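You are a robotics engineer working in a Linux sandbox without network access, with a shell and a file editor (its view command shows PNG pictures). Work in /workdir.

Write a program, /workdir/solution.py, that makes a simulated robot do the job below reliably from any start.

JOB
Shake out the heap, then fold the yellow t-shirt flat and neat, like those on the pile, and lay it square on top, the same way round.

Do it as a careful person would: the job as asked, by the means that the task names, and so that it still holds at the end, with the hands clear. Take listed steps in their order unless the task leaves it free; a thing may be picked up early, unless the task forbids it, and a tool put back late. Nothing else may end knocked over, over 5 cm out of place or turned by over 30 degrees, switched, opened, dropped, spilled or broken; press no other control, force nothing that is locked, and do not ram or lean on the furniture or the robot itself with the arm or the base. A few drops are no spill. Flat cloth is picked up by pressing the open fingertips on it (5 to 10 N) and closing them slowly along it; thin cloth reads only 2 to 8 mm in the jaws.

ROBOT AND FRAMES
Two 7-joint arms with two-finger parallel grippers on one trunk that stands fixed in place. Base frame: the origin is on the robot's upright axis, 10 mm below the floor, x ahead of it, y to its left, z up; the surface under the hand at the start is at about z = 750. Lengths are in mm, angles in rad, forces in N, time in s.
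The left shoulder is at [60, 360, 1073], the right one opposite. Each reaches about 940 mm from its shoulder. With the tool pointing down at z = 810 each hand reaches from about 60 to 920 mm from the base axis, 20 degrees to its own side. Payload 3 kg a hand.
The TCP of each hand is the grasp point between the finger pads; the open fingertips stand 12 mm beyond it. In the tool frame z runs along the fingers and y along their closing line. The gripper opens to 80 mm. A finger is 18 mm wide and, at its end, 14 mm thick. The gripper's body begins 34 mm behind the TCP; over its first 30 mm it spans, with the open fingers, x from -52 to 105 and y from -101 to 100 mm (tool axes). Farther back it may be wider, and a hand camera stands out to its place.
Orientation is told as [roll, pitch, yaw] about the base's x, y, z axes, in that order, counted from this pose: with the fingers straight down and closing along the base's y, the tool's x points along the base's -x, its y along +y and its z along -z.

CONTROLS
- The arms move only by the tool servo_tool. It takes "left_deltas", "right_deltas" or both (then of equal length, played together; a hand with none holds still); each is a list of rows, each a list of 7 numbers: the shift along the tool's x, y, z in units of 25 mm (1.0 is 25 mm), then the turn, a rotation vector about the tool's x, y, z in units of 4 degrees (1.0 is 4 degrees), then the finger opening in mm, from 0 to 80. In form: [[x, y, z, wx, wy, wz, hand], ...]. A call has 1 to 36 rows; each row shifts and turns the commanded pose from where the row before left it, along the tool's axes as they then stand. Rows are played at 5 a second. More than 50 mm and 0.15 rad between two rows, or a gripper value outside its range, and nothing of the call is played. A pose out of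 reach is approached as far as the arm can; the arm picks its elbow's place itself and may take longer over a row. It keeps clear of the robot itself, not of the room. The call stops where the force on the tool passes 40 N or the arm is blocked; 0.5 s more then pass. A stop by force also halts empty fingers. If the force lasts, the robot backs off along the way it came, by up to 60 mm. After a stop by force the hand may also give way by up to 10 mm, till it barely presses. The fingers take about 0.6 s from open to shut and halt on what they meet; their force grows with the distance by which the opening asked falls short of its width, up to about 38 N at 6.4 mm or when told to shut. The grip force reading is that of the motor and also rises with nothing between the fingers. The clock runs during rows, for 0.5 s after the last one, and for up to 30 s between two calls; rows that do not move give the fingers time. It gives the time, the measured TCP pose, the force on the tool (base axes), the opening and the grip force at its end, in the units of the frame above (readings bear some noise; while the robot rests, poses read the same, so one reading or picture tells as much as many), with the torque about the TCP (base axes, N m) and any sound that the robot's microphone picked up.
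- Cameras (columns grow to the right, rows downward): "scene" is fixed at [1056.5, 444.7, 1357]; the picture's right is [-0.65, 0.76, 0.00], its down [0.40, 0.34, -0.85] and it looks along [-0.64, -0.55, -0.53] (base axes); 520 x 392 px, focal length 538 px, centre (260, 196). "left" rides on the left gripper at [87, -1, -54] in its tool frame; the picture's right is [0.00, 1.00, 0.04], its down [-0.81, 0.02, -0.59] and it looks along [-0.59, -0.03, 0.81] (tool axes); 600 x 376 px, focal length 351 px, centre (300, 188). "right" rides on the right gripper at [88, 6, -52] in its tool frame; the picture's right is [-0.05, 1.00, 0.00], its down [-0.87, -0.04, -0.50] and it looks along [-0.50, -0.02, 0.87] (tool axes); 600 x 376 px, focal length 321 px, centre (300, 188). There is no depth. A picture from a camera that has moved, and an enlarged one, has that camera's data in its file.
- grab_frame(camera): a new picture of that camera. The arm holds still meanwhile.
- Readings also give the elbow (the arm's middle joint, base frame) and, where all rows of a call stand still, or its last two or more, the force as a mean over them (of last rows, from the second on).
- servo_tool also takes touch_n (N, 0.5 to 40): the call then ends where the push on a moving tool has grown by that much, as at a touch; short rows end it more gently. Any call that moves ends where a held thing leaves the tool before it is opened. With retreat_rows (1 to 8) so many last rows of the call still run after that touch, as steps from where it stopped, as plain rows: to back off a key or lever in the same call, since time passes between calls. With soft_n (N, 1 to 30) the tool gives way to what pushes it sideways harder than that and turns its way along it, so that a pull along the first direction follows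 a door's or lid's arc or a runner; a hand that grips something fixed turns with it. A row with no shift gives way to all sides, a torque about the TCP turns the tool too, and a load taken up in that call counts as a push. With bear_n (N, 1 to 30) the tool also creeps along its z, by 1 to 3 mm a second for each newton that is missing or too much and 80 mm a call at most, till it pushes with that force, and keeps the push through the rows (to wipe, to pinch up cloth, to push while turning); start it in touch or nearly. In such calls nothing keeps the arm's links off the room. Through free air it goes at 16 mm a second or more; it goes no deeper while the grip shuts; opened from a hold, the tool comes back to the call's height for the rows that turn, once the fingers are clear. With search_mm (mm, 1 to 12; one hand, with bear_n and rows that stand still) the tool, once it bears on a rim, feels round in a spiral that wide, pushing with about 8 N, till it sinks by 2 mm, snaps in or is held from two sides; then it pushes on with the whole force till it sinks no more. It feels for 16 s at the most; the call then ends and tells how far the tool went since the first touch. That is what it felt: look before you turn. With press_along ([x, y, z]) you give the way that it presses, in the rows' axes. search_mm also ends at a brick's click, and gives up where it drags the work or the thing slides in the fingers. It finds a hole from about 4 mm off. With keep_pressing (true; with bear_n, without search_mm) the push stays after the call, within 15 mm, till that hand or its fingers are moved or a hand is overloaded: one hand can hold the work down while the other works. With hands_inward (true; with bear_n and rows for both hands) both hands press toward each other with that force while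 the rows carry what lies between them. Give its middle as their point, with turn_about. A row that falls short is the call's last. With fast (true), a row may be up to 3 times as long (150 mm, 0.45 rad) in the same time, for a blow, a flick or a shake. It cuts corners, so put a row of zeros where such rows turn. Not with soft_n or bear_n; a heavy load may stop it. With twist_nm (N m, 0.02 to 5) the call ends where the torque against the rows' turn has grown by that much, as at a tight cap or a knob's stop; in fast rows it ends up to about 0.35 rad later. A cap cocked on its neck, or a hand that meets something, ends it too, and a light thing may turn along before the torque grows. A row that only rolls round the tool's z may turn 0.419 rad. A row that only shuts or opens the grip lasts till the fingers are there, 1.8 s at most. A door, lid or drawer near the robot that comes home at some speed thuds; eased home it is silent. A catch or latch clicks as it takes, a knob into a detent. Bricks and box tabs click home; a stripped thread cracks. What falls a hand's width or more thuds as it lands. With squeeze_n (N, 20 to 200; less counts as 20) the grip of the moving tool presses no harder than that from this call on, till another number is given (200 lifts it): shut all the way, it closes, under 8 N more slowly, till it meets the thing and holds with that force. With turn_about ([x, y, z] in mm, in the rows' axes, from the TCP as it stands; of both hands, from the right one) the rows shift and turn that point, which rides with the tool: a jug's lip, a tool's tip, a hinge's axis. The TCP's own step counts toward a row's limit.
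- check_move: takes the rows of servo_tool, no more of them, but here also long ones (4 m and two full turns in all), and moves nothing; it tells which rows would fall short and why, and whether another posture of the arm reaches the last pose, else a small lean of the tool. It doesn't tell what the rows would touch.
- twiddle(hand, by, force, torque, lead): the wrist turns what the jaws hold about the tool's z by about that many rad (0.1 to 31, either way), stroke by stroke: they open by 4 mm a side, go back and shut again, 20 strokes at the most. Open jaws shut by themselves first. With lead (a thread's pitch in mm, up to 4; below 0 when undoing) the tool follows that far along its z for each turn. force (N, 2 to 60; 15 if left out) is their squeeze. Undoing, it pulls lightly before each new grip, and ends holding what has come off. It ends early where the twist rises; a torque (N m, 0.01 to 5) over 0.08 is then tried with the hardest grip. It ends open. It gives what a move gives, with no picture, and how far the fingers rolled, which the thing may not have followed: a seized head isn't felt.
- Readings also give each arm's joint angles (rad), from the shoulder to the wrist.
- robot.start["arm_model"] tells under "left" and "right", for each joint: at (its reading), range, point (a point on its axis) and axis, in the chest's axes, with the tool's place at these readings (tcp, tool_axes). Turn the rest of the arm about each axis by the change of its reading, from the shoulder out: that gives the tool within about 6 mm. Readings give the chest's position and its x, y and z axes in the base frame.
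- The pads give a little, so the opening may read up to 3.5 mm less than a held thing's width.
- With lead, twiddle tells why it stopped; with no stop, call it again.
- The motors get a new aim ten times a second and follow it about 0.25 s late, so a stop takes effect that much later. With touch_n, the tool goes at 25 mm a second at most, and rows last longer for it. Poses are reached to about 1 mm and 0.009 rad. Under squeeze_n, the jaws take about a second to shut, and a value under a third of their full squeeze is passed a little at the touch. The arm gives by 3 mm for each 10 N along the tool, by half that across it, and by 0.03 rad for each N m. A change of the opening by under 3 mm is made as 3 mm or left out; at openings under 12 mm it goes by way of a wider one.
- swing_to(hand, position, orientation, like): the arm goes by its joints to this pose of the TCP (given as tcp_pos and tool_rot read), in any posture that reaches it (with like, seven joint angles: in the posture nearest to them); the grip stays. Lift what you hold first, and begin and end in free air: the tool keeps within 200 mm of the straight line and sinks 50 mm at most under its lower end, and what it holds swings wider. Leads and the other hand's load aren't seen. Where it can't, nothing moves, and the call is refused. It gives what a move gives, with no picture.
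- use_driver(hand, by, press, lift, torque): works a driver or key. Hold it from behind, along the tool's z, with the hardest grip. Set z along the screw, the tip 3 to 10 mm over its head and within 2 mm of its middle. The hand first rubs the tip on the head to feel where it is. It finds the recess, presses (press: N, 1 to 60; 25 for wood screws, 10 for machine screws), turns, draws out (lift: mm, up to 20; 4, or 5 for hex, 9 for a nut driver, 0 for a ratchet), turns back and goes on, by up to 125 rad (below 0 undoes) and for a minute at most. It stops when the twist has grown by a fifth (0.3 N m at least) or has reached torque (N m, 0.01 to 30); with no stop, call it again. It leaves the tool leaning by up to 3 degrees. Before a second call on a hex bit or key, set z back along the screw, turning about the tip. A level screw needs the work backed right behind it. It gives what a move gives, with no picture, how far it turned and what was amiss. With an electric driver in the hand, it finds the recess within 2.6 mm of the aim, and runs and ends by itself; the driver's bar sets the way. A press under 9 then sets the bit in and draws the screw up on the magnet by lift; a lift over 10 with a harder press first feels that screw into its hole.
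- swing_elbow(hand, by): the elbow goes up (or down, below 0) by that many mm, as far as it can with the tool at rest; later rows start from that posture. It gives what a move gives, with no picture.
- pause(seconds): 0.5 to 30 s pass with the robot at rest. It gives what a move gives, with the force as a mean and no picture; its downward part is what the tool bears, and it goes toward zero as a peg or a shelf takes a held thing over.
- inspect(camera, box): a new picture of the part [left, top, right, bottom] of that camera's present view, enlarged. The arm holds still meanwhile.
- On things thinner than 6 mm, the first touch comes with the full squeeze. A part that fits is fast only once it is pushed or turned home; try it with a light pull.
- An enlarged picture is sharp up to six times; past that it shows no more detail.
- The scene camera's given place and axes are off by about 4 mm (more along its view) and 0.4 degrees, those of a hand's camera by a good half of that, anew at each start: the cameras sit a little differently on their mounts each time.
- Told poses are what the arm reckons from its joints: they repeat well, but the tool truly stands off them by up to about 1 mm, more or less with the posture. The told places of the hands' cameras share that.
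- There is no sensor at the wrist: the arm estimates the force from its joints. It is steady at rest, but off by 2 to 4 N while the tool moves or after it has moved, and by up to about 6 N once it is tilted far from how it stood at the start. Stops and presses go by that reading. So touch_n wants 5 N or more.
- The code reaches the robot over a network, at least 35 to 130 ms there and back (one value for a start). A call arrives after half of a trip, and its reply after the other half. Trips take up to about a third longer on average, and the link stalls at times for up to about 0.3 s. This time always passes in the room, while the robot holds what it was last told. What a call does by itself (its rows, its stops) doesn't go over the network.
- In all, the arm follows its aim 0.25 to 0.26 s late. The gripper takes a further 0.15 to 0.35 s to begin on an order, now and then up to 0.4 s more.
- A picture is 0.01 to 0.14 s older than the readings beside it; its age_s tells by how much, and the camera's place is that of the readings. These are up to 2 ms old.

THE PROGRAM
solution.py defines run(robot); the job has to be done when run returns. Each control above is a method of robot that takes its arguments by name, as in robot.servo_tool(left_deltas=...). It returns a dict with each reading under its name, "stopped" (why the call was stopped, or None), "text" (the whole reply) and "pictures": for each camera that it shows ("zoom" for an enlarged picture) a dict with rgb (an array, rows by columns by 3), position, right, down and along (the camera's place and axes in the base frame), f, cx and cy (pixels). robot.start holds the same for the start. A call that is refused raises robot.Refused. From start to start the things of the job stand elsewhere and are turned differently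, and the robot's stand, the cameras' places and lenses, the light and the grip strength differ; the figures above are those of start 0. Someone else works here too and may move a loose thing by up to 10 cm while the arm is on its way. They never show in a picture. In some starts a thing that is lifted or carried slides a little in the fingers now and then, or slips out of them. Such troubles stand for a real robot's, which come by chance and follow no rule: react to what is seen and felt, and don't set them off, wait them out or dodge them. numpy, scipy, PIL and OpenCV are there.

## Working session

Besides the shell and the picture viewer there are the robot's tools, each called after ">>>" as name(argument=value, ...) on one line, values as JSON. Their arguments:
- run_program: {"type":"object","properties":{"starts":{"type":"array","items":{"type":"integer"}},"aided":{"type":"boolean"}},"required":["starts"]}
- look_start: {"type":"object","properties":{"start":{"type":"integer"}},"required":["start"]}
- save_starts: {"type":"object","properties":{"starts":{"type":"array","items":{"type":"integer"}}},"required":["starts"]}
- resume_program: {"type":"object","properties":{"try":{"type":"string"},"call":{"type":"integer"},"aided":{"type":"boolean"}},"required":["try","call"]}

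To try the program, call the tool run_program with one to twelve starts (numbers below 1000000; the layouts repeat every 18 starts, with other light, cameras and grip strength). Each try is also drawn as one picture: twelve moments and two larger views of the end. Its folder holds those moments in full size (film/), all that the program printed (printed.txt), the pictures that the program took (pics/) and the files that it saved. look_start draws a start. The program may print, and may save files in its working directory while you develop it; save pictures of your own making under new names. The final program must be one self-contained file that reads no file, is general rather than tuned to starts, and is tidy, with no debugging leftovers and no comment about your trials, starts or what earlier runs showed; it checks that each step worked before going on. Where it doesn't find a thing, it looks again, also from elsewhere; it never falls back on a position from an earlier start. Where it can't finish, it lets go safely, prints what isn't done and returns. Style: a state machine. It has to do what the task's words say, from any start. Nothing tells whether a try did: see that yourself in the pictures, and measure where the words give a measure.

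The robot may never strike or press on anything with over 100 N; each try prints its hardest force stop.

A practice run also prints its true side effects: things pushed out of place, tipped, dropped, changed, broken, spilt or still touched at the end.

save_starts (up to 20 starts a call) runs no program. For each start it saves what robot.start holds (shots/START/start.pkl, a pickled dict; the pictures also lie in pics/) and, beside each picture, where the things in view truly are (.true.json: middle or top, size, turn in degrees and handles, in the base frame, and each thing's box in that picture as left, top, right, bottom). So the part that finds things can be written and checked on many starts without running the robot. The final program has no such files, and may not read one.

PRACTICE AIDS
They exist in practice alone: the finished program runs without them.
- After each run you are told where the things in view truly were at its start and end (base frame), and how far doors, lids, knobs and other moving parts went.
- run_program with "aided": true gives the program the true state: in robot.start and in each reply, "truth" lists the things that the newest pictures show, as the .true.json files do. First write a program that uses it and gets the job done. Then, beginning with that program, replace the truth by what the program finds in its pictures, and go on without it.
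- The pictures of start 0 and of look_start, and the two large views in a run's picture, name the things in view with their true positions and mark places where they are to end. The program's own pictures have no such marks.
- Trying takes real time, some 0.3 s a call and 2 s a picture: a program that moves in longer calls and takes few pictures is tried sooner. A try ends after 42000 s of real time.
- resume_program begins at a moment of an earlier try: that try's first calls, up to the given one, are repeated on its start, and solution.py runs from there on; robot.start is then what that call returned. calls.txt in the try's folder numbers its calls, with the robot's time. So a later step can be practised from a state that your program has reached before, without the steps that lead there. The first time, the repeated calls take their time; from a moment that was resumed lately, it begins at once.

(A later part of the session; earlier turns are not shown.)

>>> run_program(starts=[3,4,101,137,8,1,5,119,2,6,7,15], aided=true)

```text
start 3: the program ran to its end; ended at 149 s after 94 calls; force stops 0; side effects: none; picture: runs/016_start3/film.png
truly, at the start (base frame, mm): yellow t-shirt middle [556.0, 27.0, 734.0], its own corners (two of the hem, then the upper outer ends) [[769.0, -51.0, 734.0], [692.0, 207.0, 736.0], [413.0, 203.0, 735.0], [531.0, -198.0, 735.0]], the middle of its top edge [402.0, -19.0, 733.0], 100% lying open; linen board middle [503.0, 395.0, 736.0], turned 119.0 degrees
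truly, at the end (base frame, mm): yellow t-shirt middle [504.0, 398.0, 794.0], its own corners (two of the hem, then the upper outer ends) [[468.0, 356.0, 791.0], [453.0, 395.0, 786.0], [515.0, 375.0, 796.0], [517.0, 407.0, 797.0]], the middle of its top edge [449.0, 367.0, 782.0], 20% lying open; folded blue t-shirt middle [506.0, 403.0, 767.0]; folded green t-shirt middle [504.0, 394.0, 749.0]; linen board middle [503.0, 395.0, 736.0], turned 119.0 degrees
solution.py:635: RuntimeWarning: Mean of empty slice.
  print("## confirm", [(w.size, round(float(w.mean()), 2)) for w in wrong])
  ret = ret.dtype.type(ret / rcount)
wall 1127

start 4: the program ran to its end; ended at 162 s after 94 calls; force stops 0; side effects: none; picture: runs/016_start4/film.png
truly, at the start (base frame, mm): yellow t-shirt middle [632.0, 6.0, 739.0], its own corners (two of the hem, then the upper outer ends) [[850.0, -57.0, 739.0], [756.0, 196.0, 741.0], [477.0, 172.0, 740.0], [622.0, -220.0, 740.0]], the middle of its top edge [481.0, -49.0, 738.0], 100% lying open; folded blue t-shirt middle [488.0, 354.0, 773.0]; folded green t-shirt middle [485.0, 346.0, 754.0]; linen board middle [485.0, 347.0, 741.0], turned 108.0 degrees
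truly, at the end (base frame, mm): yellow t-shirt middle [478.0, 344.0, 796.0], its own corners (two of the hem, then the upper outer ends) [[424.0, 311.0, 802.0], [414.0, 374.0, 784.0], [464.0, 314.0, 805.0], [458.0, 293.0, 791.0]], the middle of its top edge [424.0, 324.0, 791.0], 26% lying open; folded blue t-shirt middle [489.0, 354.0, 773.0]; folded green t-shirt middle [485.0, 346.0, 754.0]; linen board middle [485.0, 347.0, 741.0], turned 108.0 degrees
wall 1183

start 101: the program ran to its end; ended at 169 s after 101 calls; force stops 0; side effects: none; picture: runs/016_start101/film.png
truly, at the start (base frame, mm): yellow t-shirt middle [512.0, -13.0, 745.0], its own corners (two of the hem, then the upper outer ends) [[683.0, -161.0, 745.0], [704.0, 107.0, 748.0], [441.0, 202.0, 746.0], [408.0, -214.0, 746.0]], the middle of its top edge [352.0, 0.0, 745.0], 100% lying open; folded blue t-shirt middle [501.0, 416.0, 780.0]; folded green t-shirt middle [494.0, 411.0, 761.0]; linen board middle [495.0, 412.0, 747.0], turned 80.0 degrees
truly, at the end (base frame, mm): yellow t-shirt middle [522.0, 409.0, 803.0], its own corners (two of the hem, then the upper outer ends) [[470.0, 398.0, 791.0], [496.0, 448.0, 792.0], [494.0, 397.0, 818.0], [496.0, 444.0, 799.0]], the middle of its top edge [433.0, 418.0, 792.0], 26% lying open; folded blue t-shirt middle [501.0, 416.0, 779.0]; folded green t-shirt middle [494.0, 411.0, 760.0]; linen board middle [495.0, 412.0, 747.0], turned 80.0 degrees
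wall 1098

start 137: the program ran to its end; ended at 159 s after 102 calls; force stops 0; side effects: none; picture: runs/016_start137/film.png
truly, at the start (base frame, mm): yellow t-shirt middle [512.0, -13.0, 745.0], its own corners (two of the hem, then the upper outer ends) [[683.0, -162.0, 745.0], [704.0, 107.0, 748.0], [441.0, 202.0, 746.0], [408.0, -215.0, 746.0]], the middle of its top edge [352.0, 0.0, 745.0], 100% lying open; folded blue t-shirt middle [501.0, 416.0, 780.0]; folded green t-shirt middle [494.0, 411.0, 761.0]; linen board middle [495.0, 412.0, 747.0], turned 80.0 degrees
truly, at the end (base frame, mm): yellow t-shirt middle [504.0, 414.0, 800.0], its own corners (two of the hem, then the upper outer ends) [[466.0, 416.0, 790.0], [464.0, 439.0, 793.0], [488.0, 371.0, 804.0], [490.0, 443.0, 788.0]], the middle of its top edge [436.0, 430.0, 798.0], 20% lying open; folded blue t-shirt middle [501.0, 416.0, 777.0]; folded green t-shirt middle [495.0, 411.0, 759.0]; linen board middle [495.0, 412.0, 747.0], turned 80.0 degrees
wall 1262

start 8: the program ran to its end; ended at 152 s after 94 calls; force stops 0; side effects: none; picture: runs/016_start8/film.png
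truly, at the start (base frame, mm): yellow t-shirt middle [662.0, 51.0, 750.0], its own corners (two of the hem, then the upper outer ends) [[864.0, -52.0, 749.0], [820.0, 213.0, 752.0], [543.0, 241.0, 755.0], [611.0, -170.0, 751.0]], the middle of its top edge [504.0, 24.0, 749.0], 100% lying open; folded blue t-shirt middle [582.0, 400.0, 784.0]; folded green t-shirt middle [583.0, 391.0, 765.0]; linen board middle [582.0, 392.0, 751.0], turned 134.0 degrees
truly, at the end (base frame, mm): yellow t-shirt middle [570.0, 387.0, 807.0], its own corners (two of the hem, then the upper outer ends) [[540.0, 333.0, 818.0], [514.0, 362.0, 812.0], [576.0, 340.0, 811.0], [539.0, 382.0, 805.0]], the middle of its top edge [525.0, 356.0, 798.0], 26% lying open; folded blue t-shirt middle [582.0, 400.0, 783.0]; linen board middle [582.0, 392.0, 751.0], turned 134.0 degrees
wall 984

start 1: the program ran to its end; ended at 161 s after 94 calls; force stops 0; side effects: none; picture: runs/016_start1/film.png
truly, at the start (base frame, mm): yellow t-shirt middle [677.0, 28.0, 736.0], its own corners (two of the hem, then the upper outer ends) [[817.0, -150.0, 736.0], [888.0, 110.0, 738.0], [647.0, 253.0, 737.0], [537.0, -151.0, 737.0]], the middle of its top edge [522.0, 70.0, 735.0], 100% lying open; folded blue t-shirt middle [748.0, 481.0, 770.0]; folded green t-shirt middle [740.0, 477.0, 751.0]; linen board middle [741.0, 478.0, 738.0], turned 64.0 degrees
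truly, at the end (base frame, mm): yellow t-shirt middle [771.0, 472.0, 796.0], its own corners (two of the hem, then the upper outer ends) [[709.0, 483.0, 793.0], [735.0, 522.0, 785.0], [721.0, 469.0, 804.0], [744.0, 421.0, 785.0]], the middle of its top edge [692.0, 499.0, 782.0], 26% lying open; folded blue t-shirt middle [748.0, 481.0, 769.0]; folded green t-shirt middle [740.0, 477.0, 751.0]; linen board middle [741.0, 478.0, 738.0], turned 64.0 degrees
wall 1101

start 5: the program ran to its end; ended at 168 s after 95 calls; force stops 0; side effects: none; picture: runs/016_start5/film.png
truly, at the start (base frame, mm): yellow t-shirt middle [619.0, 15.0, 749.0], its own corners (two of the hem, then the upper outer ends) [[783.0, -142.0, 749.0], [817.0, 125.0, 751.0], [559.0, 234.0, 750.0], [506.0, -181.0, 750.0]], the middle of its top edge [460.0, 36.0, 749.0], 100% lying open; folded blue t-shirt middle [664.0, 372.0, 784.0]; folded green t-shirt middle [656.0, 371.0, 764.0]; linen board middle [656.0, 372.0, 751.0], turned 48.0 degrees
truly, at the end (base frame, mm): yellow t-shirt middle [655.0, 379.0, 808.0], its own corners (two of the hem, then the upper outer ends) [[579.0, 415.0, 808.0], [627.0, 455.0, 814.0], [620.0, 386.0, 805.0], [653.0, 365.0, 797.0]], the middle of its top edge [613.0, 418.0, 809.0], 26% lying open; folded blue t-shirt middle [664.0, 372.0, 783.0]; folded green t-shirt middle [656.0, 371.0, 764.0]; linen board middle [656.0, 372.0, 751.0], turned 48.0 degrees
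wall 1216

start 119: the program ran to its end; ended at 192 s after 125 calls; force stops 0; side effects: none; picture: runs/016_start119/film.png
truly, at the start (base frame, mm): yellow t-shirt middle [512.0, -13.0, 745.0], its own corners (two of the hem, then the upper outer ends) [[683.0, -162.0, 745.0], [704.0, 107.0, 748.0], [441.0, 202.0, 746.0], [408.0, -215.0, 746.0]], the middle of its top edge [352.0, 0.0, 745.0], 100% lying open; folded blue t-shirt middle [501.0, 416.0, 780.0]; folded green t-shirt middle [494.0, 411.0, 761.0]; linen board middle [495.0, 412.0, 747.0], turned 80.0 degrees
truly, at the end (base frame, mm): yellow t-shirt middle [516.0, -5.0, 759.0], its own corners (two of the hem, then the upper outer ends) [[450.0, -22.0, 752.0], [449.0, 22.0, 754.0], [495.0, -40.0, 767.0], [499.0, -36.0, 751.0]], the middle of its top edge [471.0, -9.0, 778.0], 24% lying open; thread stand base middle [452.0, -52.0, 597.0], turned 131.0 degrees; folded blue t-shirt middle [501.0, 416.0, 780.0]; folded green t-shirt middle [494.0, 411.0, 761.0]; linen board middle [495.0, 412.0, 747.0], turned 80.0 degrees
TROUBLE stack the shirt has moved
TROUBLE stack the shirt has moved
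TROUBLE stack the shirt has moved
TROUBLE stack the shirt has moved
wall 569

start 2: the program ran to its end; ended at 162 s after 97 calls; force stops 0; side effects: none; picture: runs/016_start2/film.png
truly, at the start (base frame, mm): yellow t-shirt middle [678.0, 6.0, 750.0], its own corners (two of the hem, then the upper outer ends) [[892.0, -68.0, 750.0], [811.0, 189.0, 752.0], [531.0, 179.0, 751.0], [657.0, -219.0, 751.0]], the middle of its top edge [524.0, -42.0, 749.0], 100% lying open; folded blue t-shirt middle [619.0, 399.0, 784.0]; folded green t-shirt middle [619.0, 390.0, 765.0]; linen board middle [619.0, 391.0, 752.0], turned 132.0 degrees
truly, at the end (base frame, mm): yellow t-shirt middle [616.0, 397.0, 805.0], its own corners (two of the hem, then the upper outer ends) [[591.0, 337.0, 808.0], [574.0, 374.0, 794.0], [622.0, 366.0, 797.0], [646.0, 385.0, 791.0]], the middle of its top edge [564.0, 351.0, 790.0], 23% lying open; folded blue t-shirt middle [619.0, 398.0, 780.0]; folded green t-shirt middle [619.0, 390.0, 764.0]; linen board middle [619.0, 391.0, 752.0], turned 132.0 degrees
wall 1401

start 6: the program ran to its end; ended at 161 s after 94 calls; force stops 0; side effects: none; picture: runs/016_start6/film.png
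truly, at the start (base frame, mm): yellow t-shirt middle [688.0, 3.0, 752.0], its own corners (two of the hem, then the upper outer ends) [[861.0, -142.0, 752.0], [877.0, 126.0, 755.0], [612.0, 217.0, 753.0], [588.0, -201.0, 753.0]], the middle of its top edge [527.0, 12.0, 752.0], 100% lying open; folded blue t-shirt middle [646.0, 403.0, 787.0]; folded green t-shirt middle [638.0, 400.0, 767.0]; linen board middle [639.0, 401.0, 754.0], turned 58.0 degrees
truly, at the end (base frame, mm): yellow t-shirt middle [648.0, 383.0, 814.0], its own corners (two of the hem, then the upper outer ends) [[617.0, 355.0, 803.0], [605.0, 412.0, 795.0], [665.0, 360.0, 838.0], [603.0, 413.0, 816.0]], the middle of its top edge [611.0, 347.0, 801.0], 17% lying open; folded blue t-shirt middle [647.0, 403.0, 784.0]; folded green t-shirt middle [638.0, 400.0, 766.0]; linen board middle [639.0, 401.0, 754.0], turned 58.0 degrees
wall 1246

start 7: the program ran to its end; ended at 152 s after 93 calls; force stops 0; side effects: none; picture: runs/016_start7/film.png
truly, at the start (base frame, mm): yellow t-shirt middle [651.0, 13.0, 746.0], its own corners (two of the hem, then the upper outer ends) [[833.0, -122.0, 745.0], [833.0, 147.0, 748.0], [563.0, 222.0, 746.0], [563.0, -196.0, 746.0]], the middle of its top edge [490.0, 13.0, 745.0], 100% lying open; folded blue t-shirt middle [673.0, 436.0, 780.0]; folded green t-shirt middle [665.0, 436.0, 761.0]; linen board middle [666.0, 436.0, 747.0], turned 44.0 degrees
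truly, at the end (base frame, mm): yellow t-shirt middle [678.0, 418.0, 805.0], its own corners (two of the hem, then the upper outer ends) [[625.0, 456.0, 801.0], [666.0, 510.0, 800.0], [634.0, 422.0, 814.0], [652.0, 433.0, 802.0]], the middle of its top edge [610.0, 466.0, 796.0], 27% lying open; folded blue t-shirt middle [673.0, 436.0, 779.0]; folded green t-shirt middle [665.0, 436.0, 761.0]; linen board middle [666.0, 436.0, 747.0], turned 44.0 degrees
wall 1054

start 15: the program ran to its end; ended at 149 s after 93 calls; force stops 0; side effects: none; picture: runs/016_start15/film.png
truly, at the start (base frame, mm): yellow t-shirt middle [531.0, 8.0, 741.0], its own corners (two of the hem, then the upper outer ends) [[691.0, -152.0, 741.0], [731.0, 114.0, 743.0], [475.0, 227.0, 742.0], [414.0, -186.0, 742.0]], the middle of its top edge [372.0, 31.0, 740.0], 100% lying open; folded blue t-shirt middle [630.0, 333.0, 775.0]; folded green t-shirt middle [624.0, 326.0, 756.0]; linen board middle [625.0, 327.0, 743.0], turned 87.0 degrees
truly, at the end (base frame, mm): yellow t-shirt middle [618.0, 333.0, 800.0], its own corners (two of the hem, then the upper outer ends) [[548.0, 323.0, 806.0], [554.0, 376.0, 804.0], [578.0, 298.0, 803.0], [597.0, 360.0, 793.0]], the middle of its top edge [539.0, 344.0, 808.0], 27% lying open; folded blue t-shirt middle [630.0, 333.0, 775.0]; folded green t-shirt middle [625.0, 327.0, 756.0]; linen board middle [625.0, 328.0, 743.0], turned 87.0 degrees
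wall 973
```

```bash
cd /workdir && cat src/a_head.py src/b_arms.py
```

```text
"""Shake out a t-shirt, fold it like those on the pile and lay it on top.

The shirt is lifted by its shoulders, shaken and spread face down. Both sides are
folded in, the collar end is folded over onto the hem, and one hand carries the
packet to the pile. Both hand cameras check the cloth after every step.

Lengths are in mm. A hand's pose is [x, y, z, yaw, lean x, lean y], where the lean
is the horizontal way in which the wrist tips, times the angle.
"""
from collections import Counter
from contextlib import suppress

import cv2
import numpy as np
from scipy import ndimage, optimize
from scipy.spatial.transform import Rotation

HANDS = ("left", "right")
SIDE = {"left": 1, "right": -1}
TOOL_DOWN = np.diag([-1.0, 1.0, -1.0])
FINGERTIP = 12.0
rad = np.radians


class Trouble(Exception):
    """A step did not go as planned."""


def unit(v):
    return np.asarray(v, float) / np.linalg.norm(v)


def heading(angle):
    return np.array([np.cos(angle), np.sin(angle)])


def angle_of(v):
    return float(np.arctan2(v[1], v[0]))


def wrap(angle, about=0.0, period=2 * np.pi):
    return (angle - about + period / 2) % period - period / 2 + about


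def arch(radius, count):
    """Steps over a flattened half circle: (part of the way, distance across, height)."""
    return [(a / np.pi, radius * (1 - np.cos(a)), 0.8 * radius * np.sin(a))
            for a in np.linspace(0, np.pi, count + 1)[1:]]


def pose(xy, z, yaw, lean=(0.0, 0.0)):
    return np.array([xy[0], xy[1], z, yaw, lean[0], lean[1]], float)


def shifted(p, xy=(0.0, 0.0), z=0.0):
    return p + pose(xy, z, 0.0)


def at_height(p, z):
    return shifted(p, z=z - p[2])


def tool_axes(p):
    tip = Rotation.from_rotvec([-p[5], p[4], 0.0]) * Rotation.from_rotvec([0.0, 0.0, p[3]])
    return tip.as_matrix() @ TOOL_DOWN


def pose_from_axes(hand, position, axes):
    up = -axes[:, 2]
    lean = up[:2] * np.arccos(np.clip(up[2], -1, 1)) / max(np.linalg.norm(up[:2]), 1e-9)
    twist = Rotation.from_rotvec([lean[1], -lean[0], 0.0]).as_matrix() @ axes @ TOOL_DOWN
    return pose(position, position[2], wrap(angle_of(twist[:, 0]), -SIDE[hand] * rad(130)), lean)


class Arms:
    """Moves the hands through poses in the base frame and checks that they arrive."""

    HOME_JOINTS = [0.0, -0.1, 0.0, 2.3, 0.0, 0.9, -1.6]

    def __init__(self, robot):
        self.robot = robot
        self.readings = robot.start
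        self.jaws = {hand: min(80.0, robot.start[hand + "_opening"]) for hand in HANDS}
        self.trail = {}
        self.mounts = {}
        for hand in HANDS:
            picture = robot.start["pictures"].get(hand) or self.picture(hand)
            axes = tool_axes(self.pose(hand))
            self.mounts[hand] = (axes.T @ (picture["position"] - self.pose(hand)[:3]),
                                 axes.T @ np.array([picture[k] for k in ("right", "down", "along")]).T)

    def pose(self, hand):
        axes = Rotation.from_euler("xyz", self.readings[hand + "_tool_rot"]).as_matrix() @ TOOL_DOWN
        return pose_from_axes(hand, self.readings[hand + "_tcp_pos"], axes)

    def opening(self, hand):
        return self.readings[hand + "_opening"]

    def holds(self, hand):
        return self.jaws[hand] == 0 and self.opening(hand) > 0.5

    def picture(self, hand):
        return self.robot.grab_frame(camera=hand)["pictures"][hand]

    def camera_pose(self, hand, eye, target, yaw):
        """The pose that puts the hand's camera at eye, looking at target."""
        along = unit(np.subtract(target, eye))
        right = np.array([-np.sin(yaw), np.cos(yaw), 0.0])
        right = unit(right - along * (right @ along))
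        offset, mount = self.mounts[hand]
        axes = np.array([right, np.cross(along, right), along]).T @ mount.T
        return pose_from_axes(hand, eye - axes @ offset, axes)

    def rows(self, routes, step, turn):
        """Cut the hands' routes, lists of poses of equal length, into servo rows."""
        here = {hand: self.pose(hand) for hand in routes}
        rows = {hand: [] for hand in routes}
        for goals in zip(*routes.values()):
            legs = {hand: goal - here[hand] for hand, goal in zip(routes, goals)}
            count = int(np.ceil(max(max(np.linalg.norm(leg[:3]) / step, np.linalg.norm(leg[3:]) / turn, 1)
                                    for leg in legs.values())))
            for hand, leg in legs.items():
                for _ in range(count):
                    axes, there = tool_axes(here[hand]), here[hand] + leg / count
                    spin = Rotation.from_matrix(axes.T @ tool_axes(there)).as_rotvec()
                    row = np.r_[axes.T @ leg[:3] / count / 25, spin / rad(4), self.jaws[hand]]
                    rows[hand].append(row.tolist())
                    here[hand] = there
        return rows

    def play(self, rows, **options):
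        self.readings = self.robot.servo_tool(**{hand + "_deltas": r for hand, r in rows.items()}, **options)
        return self.readings["stopped"]

    def follow(self, routes, step=40.0, jaws=None):
        """Go along the routes at up to step mm a row."""
        if jaws is not None:
            self.jaws.update({hand: float(jaws) for hand in routes})
        fast = step > 48
        rows = self.rows(routes, step, 0.28 if fast else 0.12)
        for first in range(0, len(next(iter(rows.values()))), 36):
            stopped = self.play({hand: r[first:first + 36] for hand, r in rows.items()}, fast=fast)
            if stopped:
                raise Trouble(stopped)
        for hand, route in routes.items():
            miss = route[-1] - self.pose(hand)
            if np.linalg.norm(miss[:3]) > 12 or np.linalg.norm(miss[3:]) > 0.15:
                raise Trouble(f"the {hand} hand fell short by {np.linalg.norm(miss[:3]):.0f} mm")

    def go(self, goals, step=80.0, jaws=None):
        self.follow({hand: [goal] for hand, goal in goals.items()}, step, jaws)

    def can_follow(self, routes):
        rows = self.rows(routes, 150.0, 0.5)
        reply = self.robot.check_move(**{hand + "_deltas": r[:36] for hand, r in rows.items()})
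        return "every row is in reach" in reply["text"]

    def part(self, low):
        """Draw both hands straight out to their own sides, no lower than low."""
        goals = {}
        for hand in HANDS:
            goal = self.pose(hand)
            goal[1] = SIDE[hand] * max(SIDE[hand] * goal[1], 220)
            goals[hand] = at_height(goal, max(goal[2], low))
        self.go(goals)

    def enter(self, goals, jaws):
        """Bring the hands to their goals from their own sides, already turned."""
        routes = {}
        for hand, goal in goals.items():
            beside = shifted(goal, z=70)
            beside[1] = SIDE[hand] * max(SIDE[hand] * goal[1], 200)
            routes[hand] = [beside, goal]
        self.follow(routes, 80.0, jaws)

    def unwind(self):
        """Give an arm whose joints have wound up its plain posture again."""
        for hand in HANDS:
            if np.abs(self.readings[hand + "_joint angles"])[[0, 2, 4]].max() > 1.1:
                with suppress(self.robot.Refused):
                    self.readings = self.robot.swing_to(
                        hand=hand, position=[520, SIDE[hand] * 330, 1050],
                        orientation=[0, 0, -SIDE[hand] * np.pi / 2], like=self.HOME_JOINTS)

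    def press(self, hands, openings, force):
        rows = {hand: [[0.0] * 6 + [float(opening)] for opening in openings] for hand in hands}
        self.jaws.update({hand: float(openings[-1]) for hand in hands})
        stopped = self.play(rows, bear_n=force, squeeze_n=60)
        if stopped:
            raise Trouble(stopped)

    def feel_down(self, hand, depth):
        """The height of the fingertips once they rest on what lies below them."""
        if not self.play(self.rows({hand: [shifted(self.pose(hand), z=-depth)]}, 4.0, 1.0), touch_n=6):
            raise Trouble("the fingers felt no table")
        self.press([hand], [self.jaws[hand]] * 3, 7)
        return self.pose(hand)[2] - FINGERTIP

    def pinch(self, grips, width, force):
        """Press the open fingertips on the cloth and close them along it."""
        self.trail = {hand: [shifted(grip, z=10)] for hand, grip in grips.items()}
        self.go(grips, 20.0, width)
        self.press(grips, [width] * 3 + [0] * 2, force)
        self.check_hold(grips)

    def check_hold(self, hands):
        for hand in hands:
            if not self.holds(hand):
                raise Trouble(f"the {hand} hand does not hold the cloth")

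    def carry(self, routes, step=40.0):
        """Follow the routes with the cloth, and note the way for putting it back."""
        try:
            self.follow(routes, step)
        finally:
            gaps = sum(np.linalg.norm(route - self.pose(hand), axis=1) for hand, route in routes.items())
            for hand, route in routes.items():
                self.trail[hand] += route[:gaps.argmin() + 1]
        self.check_hold(routes)

    def stroke_off(self, ways, width, stroke):
        """Let go and brush over the pinched edge, by (distance, rise) steps along each hand's way."""
        self.follow({hand: [shifted(self.pose(hand), way * far, rise) for far, rise in ((0, 0), *stroke)]
                     for hand, way in ways.items()}, 45.0, width)

    def put_back(self):
        """Lay held cloth down where it was taken up, let go and lift the hands off it."""
        if any(self.holds(hand) for hand in self.trail):
            with suppress(Trouble, self.robot.Refused):
                self.follow({hand: route[::-1] for hand, route in self.trail.items()})
        self.trail = {}
        for _ in range(2):
            with suppress(Trouble, self.robot.Refused):
                self.stroke_off({hand: np.array([0, side]) for hand, side in SIDE.items()}, 50, ((3, 30), (10, 70)))
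                return
```

```bash
cd /workdir && cat src/c_vision.py
```

```text
# A map is a view from straight above: rows run along the base's x, columns along its y.
CELL = 1.5
MAP_CORNER = np.array([150.0, -480.0])
MAP_XY = MAP_CORNER + CELL * np.stack(np.mgrid[:640, :820], axis=-1)

# A t-shirt's shape as (down from the back of the neck, sideways); its size is fitted.
COLLAR_TIP, CUFF_TOP, CUFF_LOW, ARMPIT, HEM_CORNER = (-12, 47), (81, 214), (153, 171), (140, 134), (343, 134)
HALF_OUTLINE = np.array([(0, 0), (-1, 30), COLLAR_TIP, CUFF_TOP, CUFF_LOW, ARMPIT, HEM_CORNER, (343, 0)], float)
OUTLINE = np.vstack([HALF_OUTLINE, HALF_OUTLINE[-2::-1] * [1, -1]])


class Frame:
    """A garment's place: s runs down from its neck, t sideways toward the robot's left."""

    def __init__(self, origin, angle):
        self.origin, self.angle = np.array(origin, float), angle
        self.yaw = wrap(angle, 0.0, np.pi)
        self.down, self.left = heading(angle), heading(self.yaw + np.pi / 2)

    def at(self, s, t):
        return self.origin + np.multiply.outer(s, self.down) + np.multiply.outer(t, self.left)

    def corners(self, size):
        return self.at(*(np.array([(-1, -1), (-1, 1), (1, 1), (1, -1)]) * size / 2).T)

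    def local(self, xy):
        return (xy - self.origin) @ np.array([self.down, self.left]).T


class View:
    """A hand camera's picture in logarithmic colours, without the hand's own fingers."""

    def __init__(self, picture, hand_pose, opening):
        self.picture = picture
        self.eye = np.asarray(picture["position"], float)
        self.colours = np.log(cv2.GaussianBlur(picture["rgb"].astype(np.float32), (0, 0), 1.0) + 8)
        self.clear = np.ones(self.colours.shape[:2], np.uint8)
        for side in (1, -1):
            finger = np.array([(x, side * (opening / 2 + y), z) for x in (-13, 13)
                               for y, z in ((-3, 15), (17, 15), (-3, -34), (32, -34))])
            pixels = self.pixels(hand_pose[:3] + finger @ tool_axes(hand_pose).T)
            cv2.fillConvexPoly(self.clear, cv2.convexHull(pixels.astype(np.int32)), 0)

    def pixels(self, points):
        p = self.picture
        rays = points - self.eye
        depth = np.maximum(rays @ p["along"], 1.0)
        return np.stack([p["cx"] - 0.5 + p["f"] * (rays @ p["right"]) / depth,
                         p["cy"] - 0.5 + p["f"] * (rays @ p["down"]) / depth], axis=-1).astype(np.float32)

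    def maps(self, z):
        """Yellowness, redness and brightness of the plane at height z, and where it is seen."""
        pixels = self.pixels(np.dstack([MAP_XY, np.full(MAP_XY.shape[:2], z)]))
        red, green, blue = cv2.split(cv2.remap(self.colours, pixels, None, cv2.INTER_LINEAR,
                                               borderMode=cv2.BORDER_REPLICATE))
        seen = cv2.remap(self.clear, pixels, None, cv2.INTER_NEAREST) > 0
        return (red + green) / 2 - blue, red - green, (red + green) / 2, seen


def sample(field, xy):
    cells = np.moveaxis((np.asarray(xy) - MAP_CORNER) / CELL, -1, 0)
    return ndimage.map_coordinates(field.astype(np.float32, copy=False), cells, order=1,
                                   mode="nearest", output=float)


def distance_from(xy):
    return np.linalg.norm(MAP_XY - xy, axis=-1)


def along_line(corners, spacing=6.0):
    corners = np.asarray(corners, float)
    run = np.r_[0, np.cumsum(np.linalg.norm(np.diff(corners, axis=0), axis=1))]
    stations = np.linspace(0, run[-1], int(run[-1] / spacing) + 2)
    return np.stack([np.interp(stations, run, c) for c in corners.T], axis=1)


def filled(polygon):
    mask = np.zeros(MAP_XY.shape[:2], np.uint8)
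    cv2.fillPoly(mask, [np.round((polygon - MAP_CORNER)[:, ::-1] / CELL).astype(np.int32)], 1)
    return mask > 0


def depth_in(mask):
    """How far each cell lies inside the mask; negative outside."""
    inside, outside = (cv2.distanceTransform(m.astype(np.uint8), cv2.DIST_L2, 0) for m in (mask, ~mask))
    return CELL * np.where(mask, inside - 0.5, 0.5 - outside)


def opened(mask, width):
    size = int(width / CELL) | 1
    disc = cv2.getStructuringElement(cv2.MORPH_ELLIPSE, (size, size))
    return cv2.morphologyEx(mask.astype(np.uint8), cv2.MORPH_OPEN, disc) > 0


def largest_blob(mask):
    labels, count = ndimage.label(mask)
    if not count:
        return mask
    return ndimage.binary_fill_holes(labels == 1 + np.argmax(np.bincount(labels.ravel())[1:]))


def hull(mask):
    return filled(cv2.convexHull(MAP_XY[mask].astype(np.float32))[:, 0]) if mask.any() else mask


def area(mask):
    return mask.sum() * CELL ** 2


def blend(fields, weights):
    return sum(f * w for f, w in zip(fields, weights)) / np.maximum(sum(weights), 1e-6)


def fit(misses, guess, scales):
    """The parameters that make misses(parameters) smallest, and the misses that remain."""
    guess, scales = np.array(guess, float), np.array(scales, float)
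    result = optimize.least_squares(lambda x: misses(guess + (x - 10) * scales), np.full(len(guess), 10.0),
                                    loss="soft_l1", f_scale=1.5, diff_step=0.03, max_nfev=60)
    return guess + (result.x - 10) * scales, np.abs(result.fun)


def search_shirt(views, z):
    """The place where a t-shirt's outline has most yellow inside against outside, and that contrast."""
    maps = [view.maps(z) for view in views.values()]
    seen = [m[3] for m in maps]
    yellow = blend([m[0] - np.median(m[0][m[3]]) for m in maps], seen)
    coarse = 4
    yellow = cv2.resize(np.maximum(yellow, 0).astype(np.float32), None, fx=1 / coarse, fy=1 / coarse,
                        interpolation=cv2.INTER_AREA)
    best = (-np.inf, None)
    for angle in rad(np.arange(0, 360, 4)):
        shirt = Frame(-170 * heading(angle), angle)
        shape = np.zeros((101, 101), np.uint8)
        cv2.fillPoly(shape, [np.round(shirt.at(*OUTLINE.T)[:, ::-1] / (coarse * CELL) + 50).astype(np.int32)], 1)
        inner = shape - cv2.erode(shape, np.ones((7, 7)))
        outer = cv2.dilate(shape, np.ones((7, 7))) - shape
        score = cv2.filter2D(yellow, -1, inner / inner.sum() - outer / outer.sum(), borderType=cv2.BORDER_CONSTANT)
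        if score.max() > best[0]:
            cell = np.array(np.unravel_index(score.argmax(), score.shape))
            best = (score.max(), Frame(shirt.origin + MAP_CORNER + (cell * coarse + 1.5) * CELL, angle))
    return best[1], best[0]


class ClothColour:
    """How one camera shows the shirt's yellow against the table."""

    def __init__(self, view, shirt, z):
        yellow, red, _, seen = view.maps(z)
        depth = depth_in(filled(shirt.at(*OUTLINE.T)))
        cloth, table = seen & (depth > 12), seen & (depth < -10) & (depth > -40)
        if min(cloth.sum(), table.sum()) < 1000:
            raise Trouble("too little of the shirt is in view")
        self.cloth = np.median(yellow[cloth]), np.median(red[cloth])
        self.table = np.percentile(yellow[table], 70), np.median(red[table])

    def share(self, view, z):
        """A map that is about 1 on the cloth and 0 on anything else, and where it is seen."""
        yellow, red, _, seen = view.maps(z)
        share = np.clip((yellow - self.table[0]) / (self.cloth[0] - self.table[0]), 0, 1)
        tint = np.abs(red - self.table[1] - share * (self.cloth[1] - self.table[1]))
        return share * np.clip((0.11 - tint) / 0.06, 0, 1), seen


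def cloth_mask(views, colours, z, thinnest=7):
    """The shirt's outline at height z; each camera counts most for what lies under it."""
    shares, weights = [], []
    for hand, view in views.items():
        share, seen = colours[hand].share(view, z)
        shares.append(share)
        weights.append(seen / (1 + (distance_from(view.eye[:2]) / 200) ** 2))
    return largest_blob(opened(blend(shares, weights) > 0.55, thinnest))


def fit_outline(mask, guess, points, size, firmness=(60, 60)):
    """Lay points of the shirt's shape on the mask's edge: frame, (length, width) scale and misses."""
    depth = depth_in(mask)

    def misses(p):
        return np.r_[sample(depth, Frame(p[:2], p[2]).at(*(points * p[3:]).T)), (p[3:] - size) * firmness]

    p, left_over = fit(misses, [*guess.origin, guess.angle, *size], [1, 1, 0.004, 0.004, 0.006])
    return Frame(p[:2], p[2]), p[3:], left_over[:-2]


def find_table(views, shirt, z):
    """The table's near right corner as a frame; where its edges do not stand out, that of the shirt's place."""
    maps = [view.maps(z)[2:] for view in views.values()]
    corners = shirt.at(*OUTLINE.T)

    def edge(inward, along):
        offsets = (corners @ inward).min() + np.arange(-220, 16, 2.0)
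        stations = np.arange((corners @ along).min() + 20, (corners @ along).max(), 8.0)
        grid = offsets[:, None, None] * inward + stations[None, :, None] * along
        total = count = 0
        for bright, seen in maps:
            values, known = sample(bright, grid), sample(seen, grid) > 0.99
            known = known[4:] & known[:-4]
            total += (np.clip(values[4:] - values[:-4], -0.6, 0.6) * known).sum(axis=1)
            count += known.sum(axis=1)
        steps = ndimage.uniform_filter1d(total / np.maximum(count, len(stations) / 2), 3)
        return steps.max(), offsets[2 + steps.argmax()]

    found = []
    for angle in shirt.yaw + rad(np.arange(-25, 25.5, 0.5)):
        ahead, left = heading(angle), heading(angle + np.pi / 2)
        (near_step, near), (right_step, right) = edge(ahead, left), edge(left, ahead)
        found.append((near_step + right_step, min(near_step, right_step), Frame(near * ahead + right * left, angle)))
    _, weakest, corner = max(found, key=lambda f: f[0])
    square = Frame((0, 0), shirt.yaw)
    return corner if weakest > 0.2 else Frame(square.at(*extent(corners, square)[0] - 10), square.angle)


def spot_pile(views, z, within):
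    """The middle of a folded garment that is neither yellow nor wood, or None."""
    maps = [view.maps(z) for view in views.values()]
    cool = [(red < np.median(red[seen]) - 0.1) & (yellow + red < np.median((yellow + red)[seen]) - 0.55)
            for yellow, red, _, seen in maps]
    cool = blend(cool, [m[3] for m in maps]) > 0.4
    blob = largest_blob(opened(cool & within, 45))
    return MAP_XY[blob].mean(axis=0) if area(blob) > 5000 else None


def extent(points, frame):
    """The lowest and highest (s, t) of the points."""
    local = frame.local(points)
    return local.min(axis=0), local.max(axis=0)


def edge_angle(mask):
    """The direction of a roughly rectangular mask's edges, up to quarter turns."""
    smooth = cv2.GaussianBlur(mask.astype(np.float32), (0, 0), 4)
    slope = cv2.Scharr(smooth, -1, 0, 1) + 1j * cv2.Scharr(smooth, -1, 1, 0)
    slope = slope[np.abs(slope) > 0.5]
    angle = np.angle(np.sum(np.abs(slope) * np.exp(4j * np.angle(slope)))) / 4
    for _ in range(3):
        off = wrap(np.angle(slope) - angle, 0.0, np.pi / 2)
        angle += np.average(off, weights=np.abs(slope) * np.exp(-(off / 0.2) ** 2))
    return angle


def measure_pile(view, middle, z):
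    """The top garment's frame, set at its middle, and its (length, width); None if it is unclear."""
    yellow, red, bright, seen = view.maps(z)
    reach = distance_from(middle)
    core = seen & (reach < 35)
    if not core.any():
        return None
    alike = np.hypot(yellow - np.median(yellow[core]), red - np.median(red[core])) < 0.3
    mask = largest_blob(opened(alike & seen & (reach < 200), 5))
    if not 12000 < area(mask) < 50000 or not seen[depth_in(mask) > -4].all():
        return None
    points, found = MAP_XY[mask], []
    for angle in edge_angle(mask) + np.arange(4) * np.pi / 2:
        frame = Frame(points.mean(axis=0), angle)
        low, high = extent(points, frame)
        s, t = (frame.local(points) - [low[0], (low[1] + high[1]) / 2]).T
        t = t / (high[1] - low[1])
        tips = max(s[(side * t > 0.18) & (side * t < 0.36)].min() for side in (1, -1))
        notch = s[np.abs(t) < 0.1].min() - tips
        ribbing = bright[mask].mean() - bright[mask][(np.abs(t) < 0.25) & (s > 12) & (s < 58)].mean()
        found.append((notch / 7 + ribbing / 0.1, Frame(frame.at(*(low + high) / 2), angle), high - low))
    found.sort(key=lambda f: -f[0])
    return found[0][1:] if found[0][0] - found[1][0] > 0.4 else None


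def fit_rectangle(mask, angle):
    """A folded garment's frame, set at its middle, its (length, width), and how far anything sticks out."""
    points = MAP_XY[mask]
    if len(points) < 2000:
        raise Trouble("the shirt is not where it should be")
    frame = Frame(points.mean(axis=0), wrap(edge_angle(mask), angle, np.pi / 2))
    local = frame.local(points)
    edges = np.zeros((2, 2))
    for axis in (0, 1):
        lanes = ((local[:, 1 - axis] - local[:, 1 - axis].min()) // 4).astype(int)
        for end, extreme in enumerate((ndimage.minimum, ndimage.maximum)):
            edges[end, axis] = np.median(extreme(local[:, axis], lanes, np.unique(lanes)))
    overhang = np.maximum(edges[0] - local, local - edges[1]).max()
    return Frame(frame.at(*edges.mean(axis=0)), frame.angle), edges[1] - edges[0], overhang


def reach_of(mask, frame, axis, lane, width=12):
    """Where the cloth begins and ends along one of the frame's axes, within a lane across it."""
    local = frame.local(MAP_XY[mask])
    inside = local[np.abs(local[:, 1 - axis] - lane) < width / 2, axis]
    if not len(inside):
        raise Trouble("the shirt is not where it should be")
    return np.array([inside.min(), inside.max()])
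```

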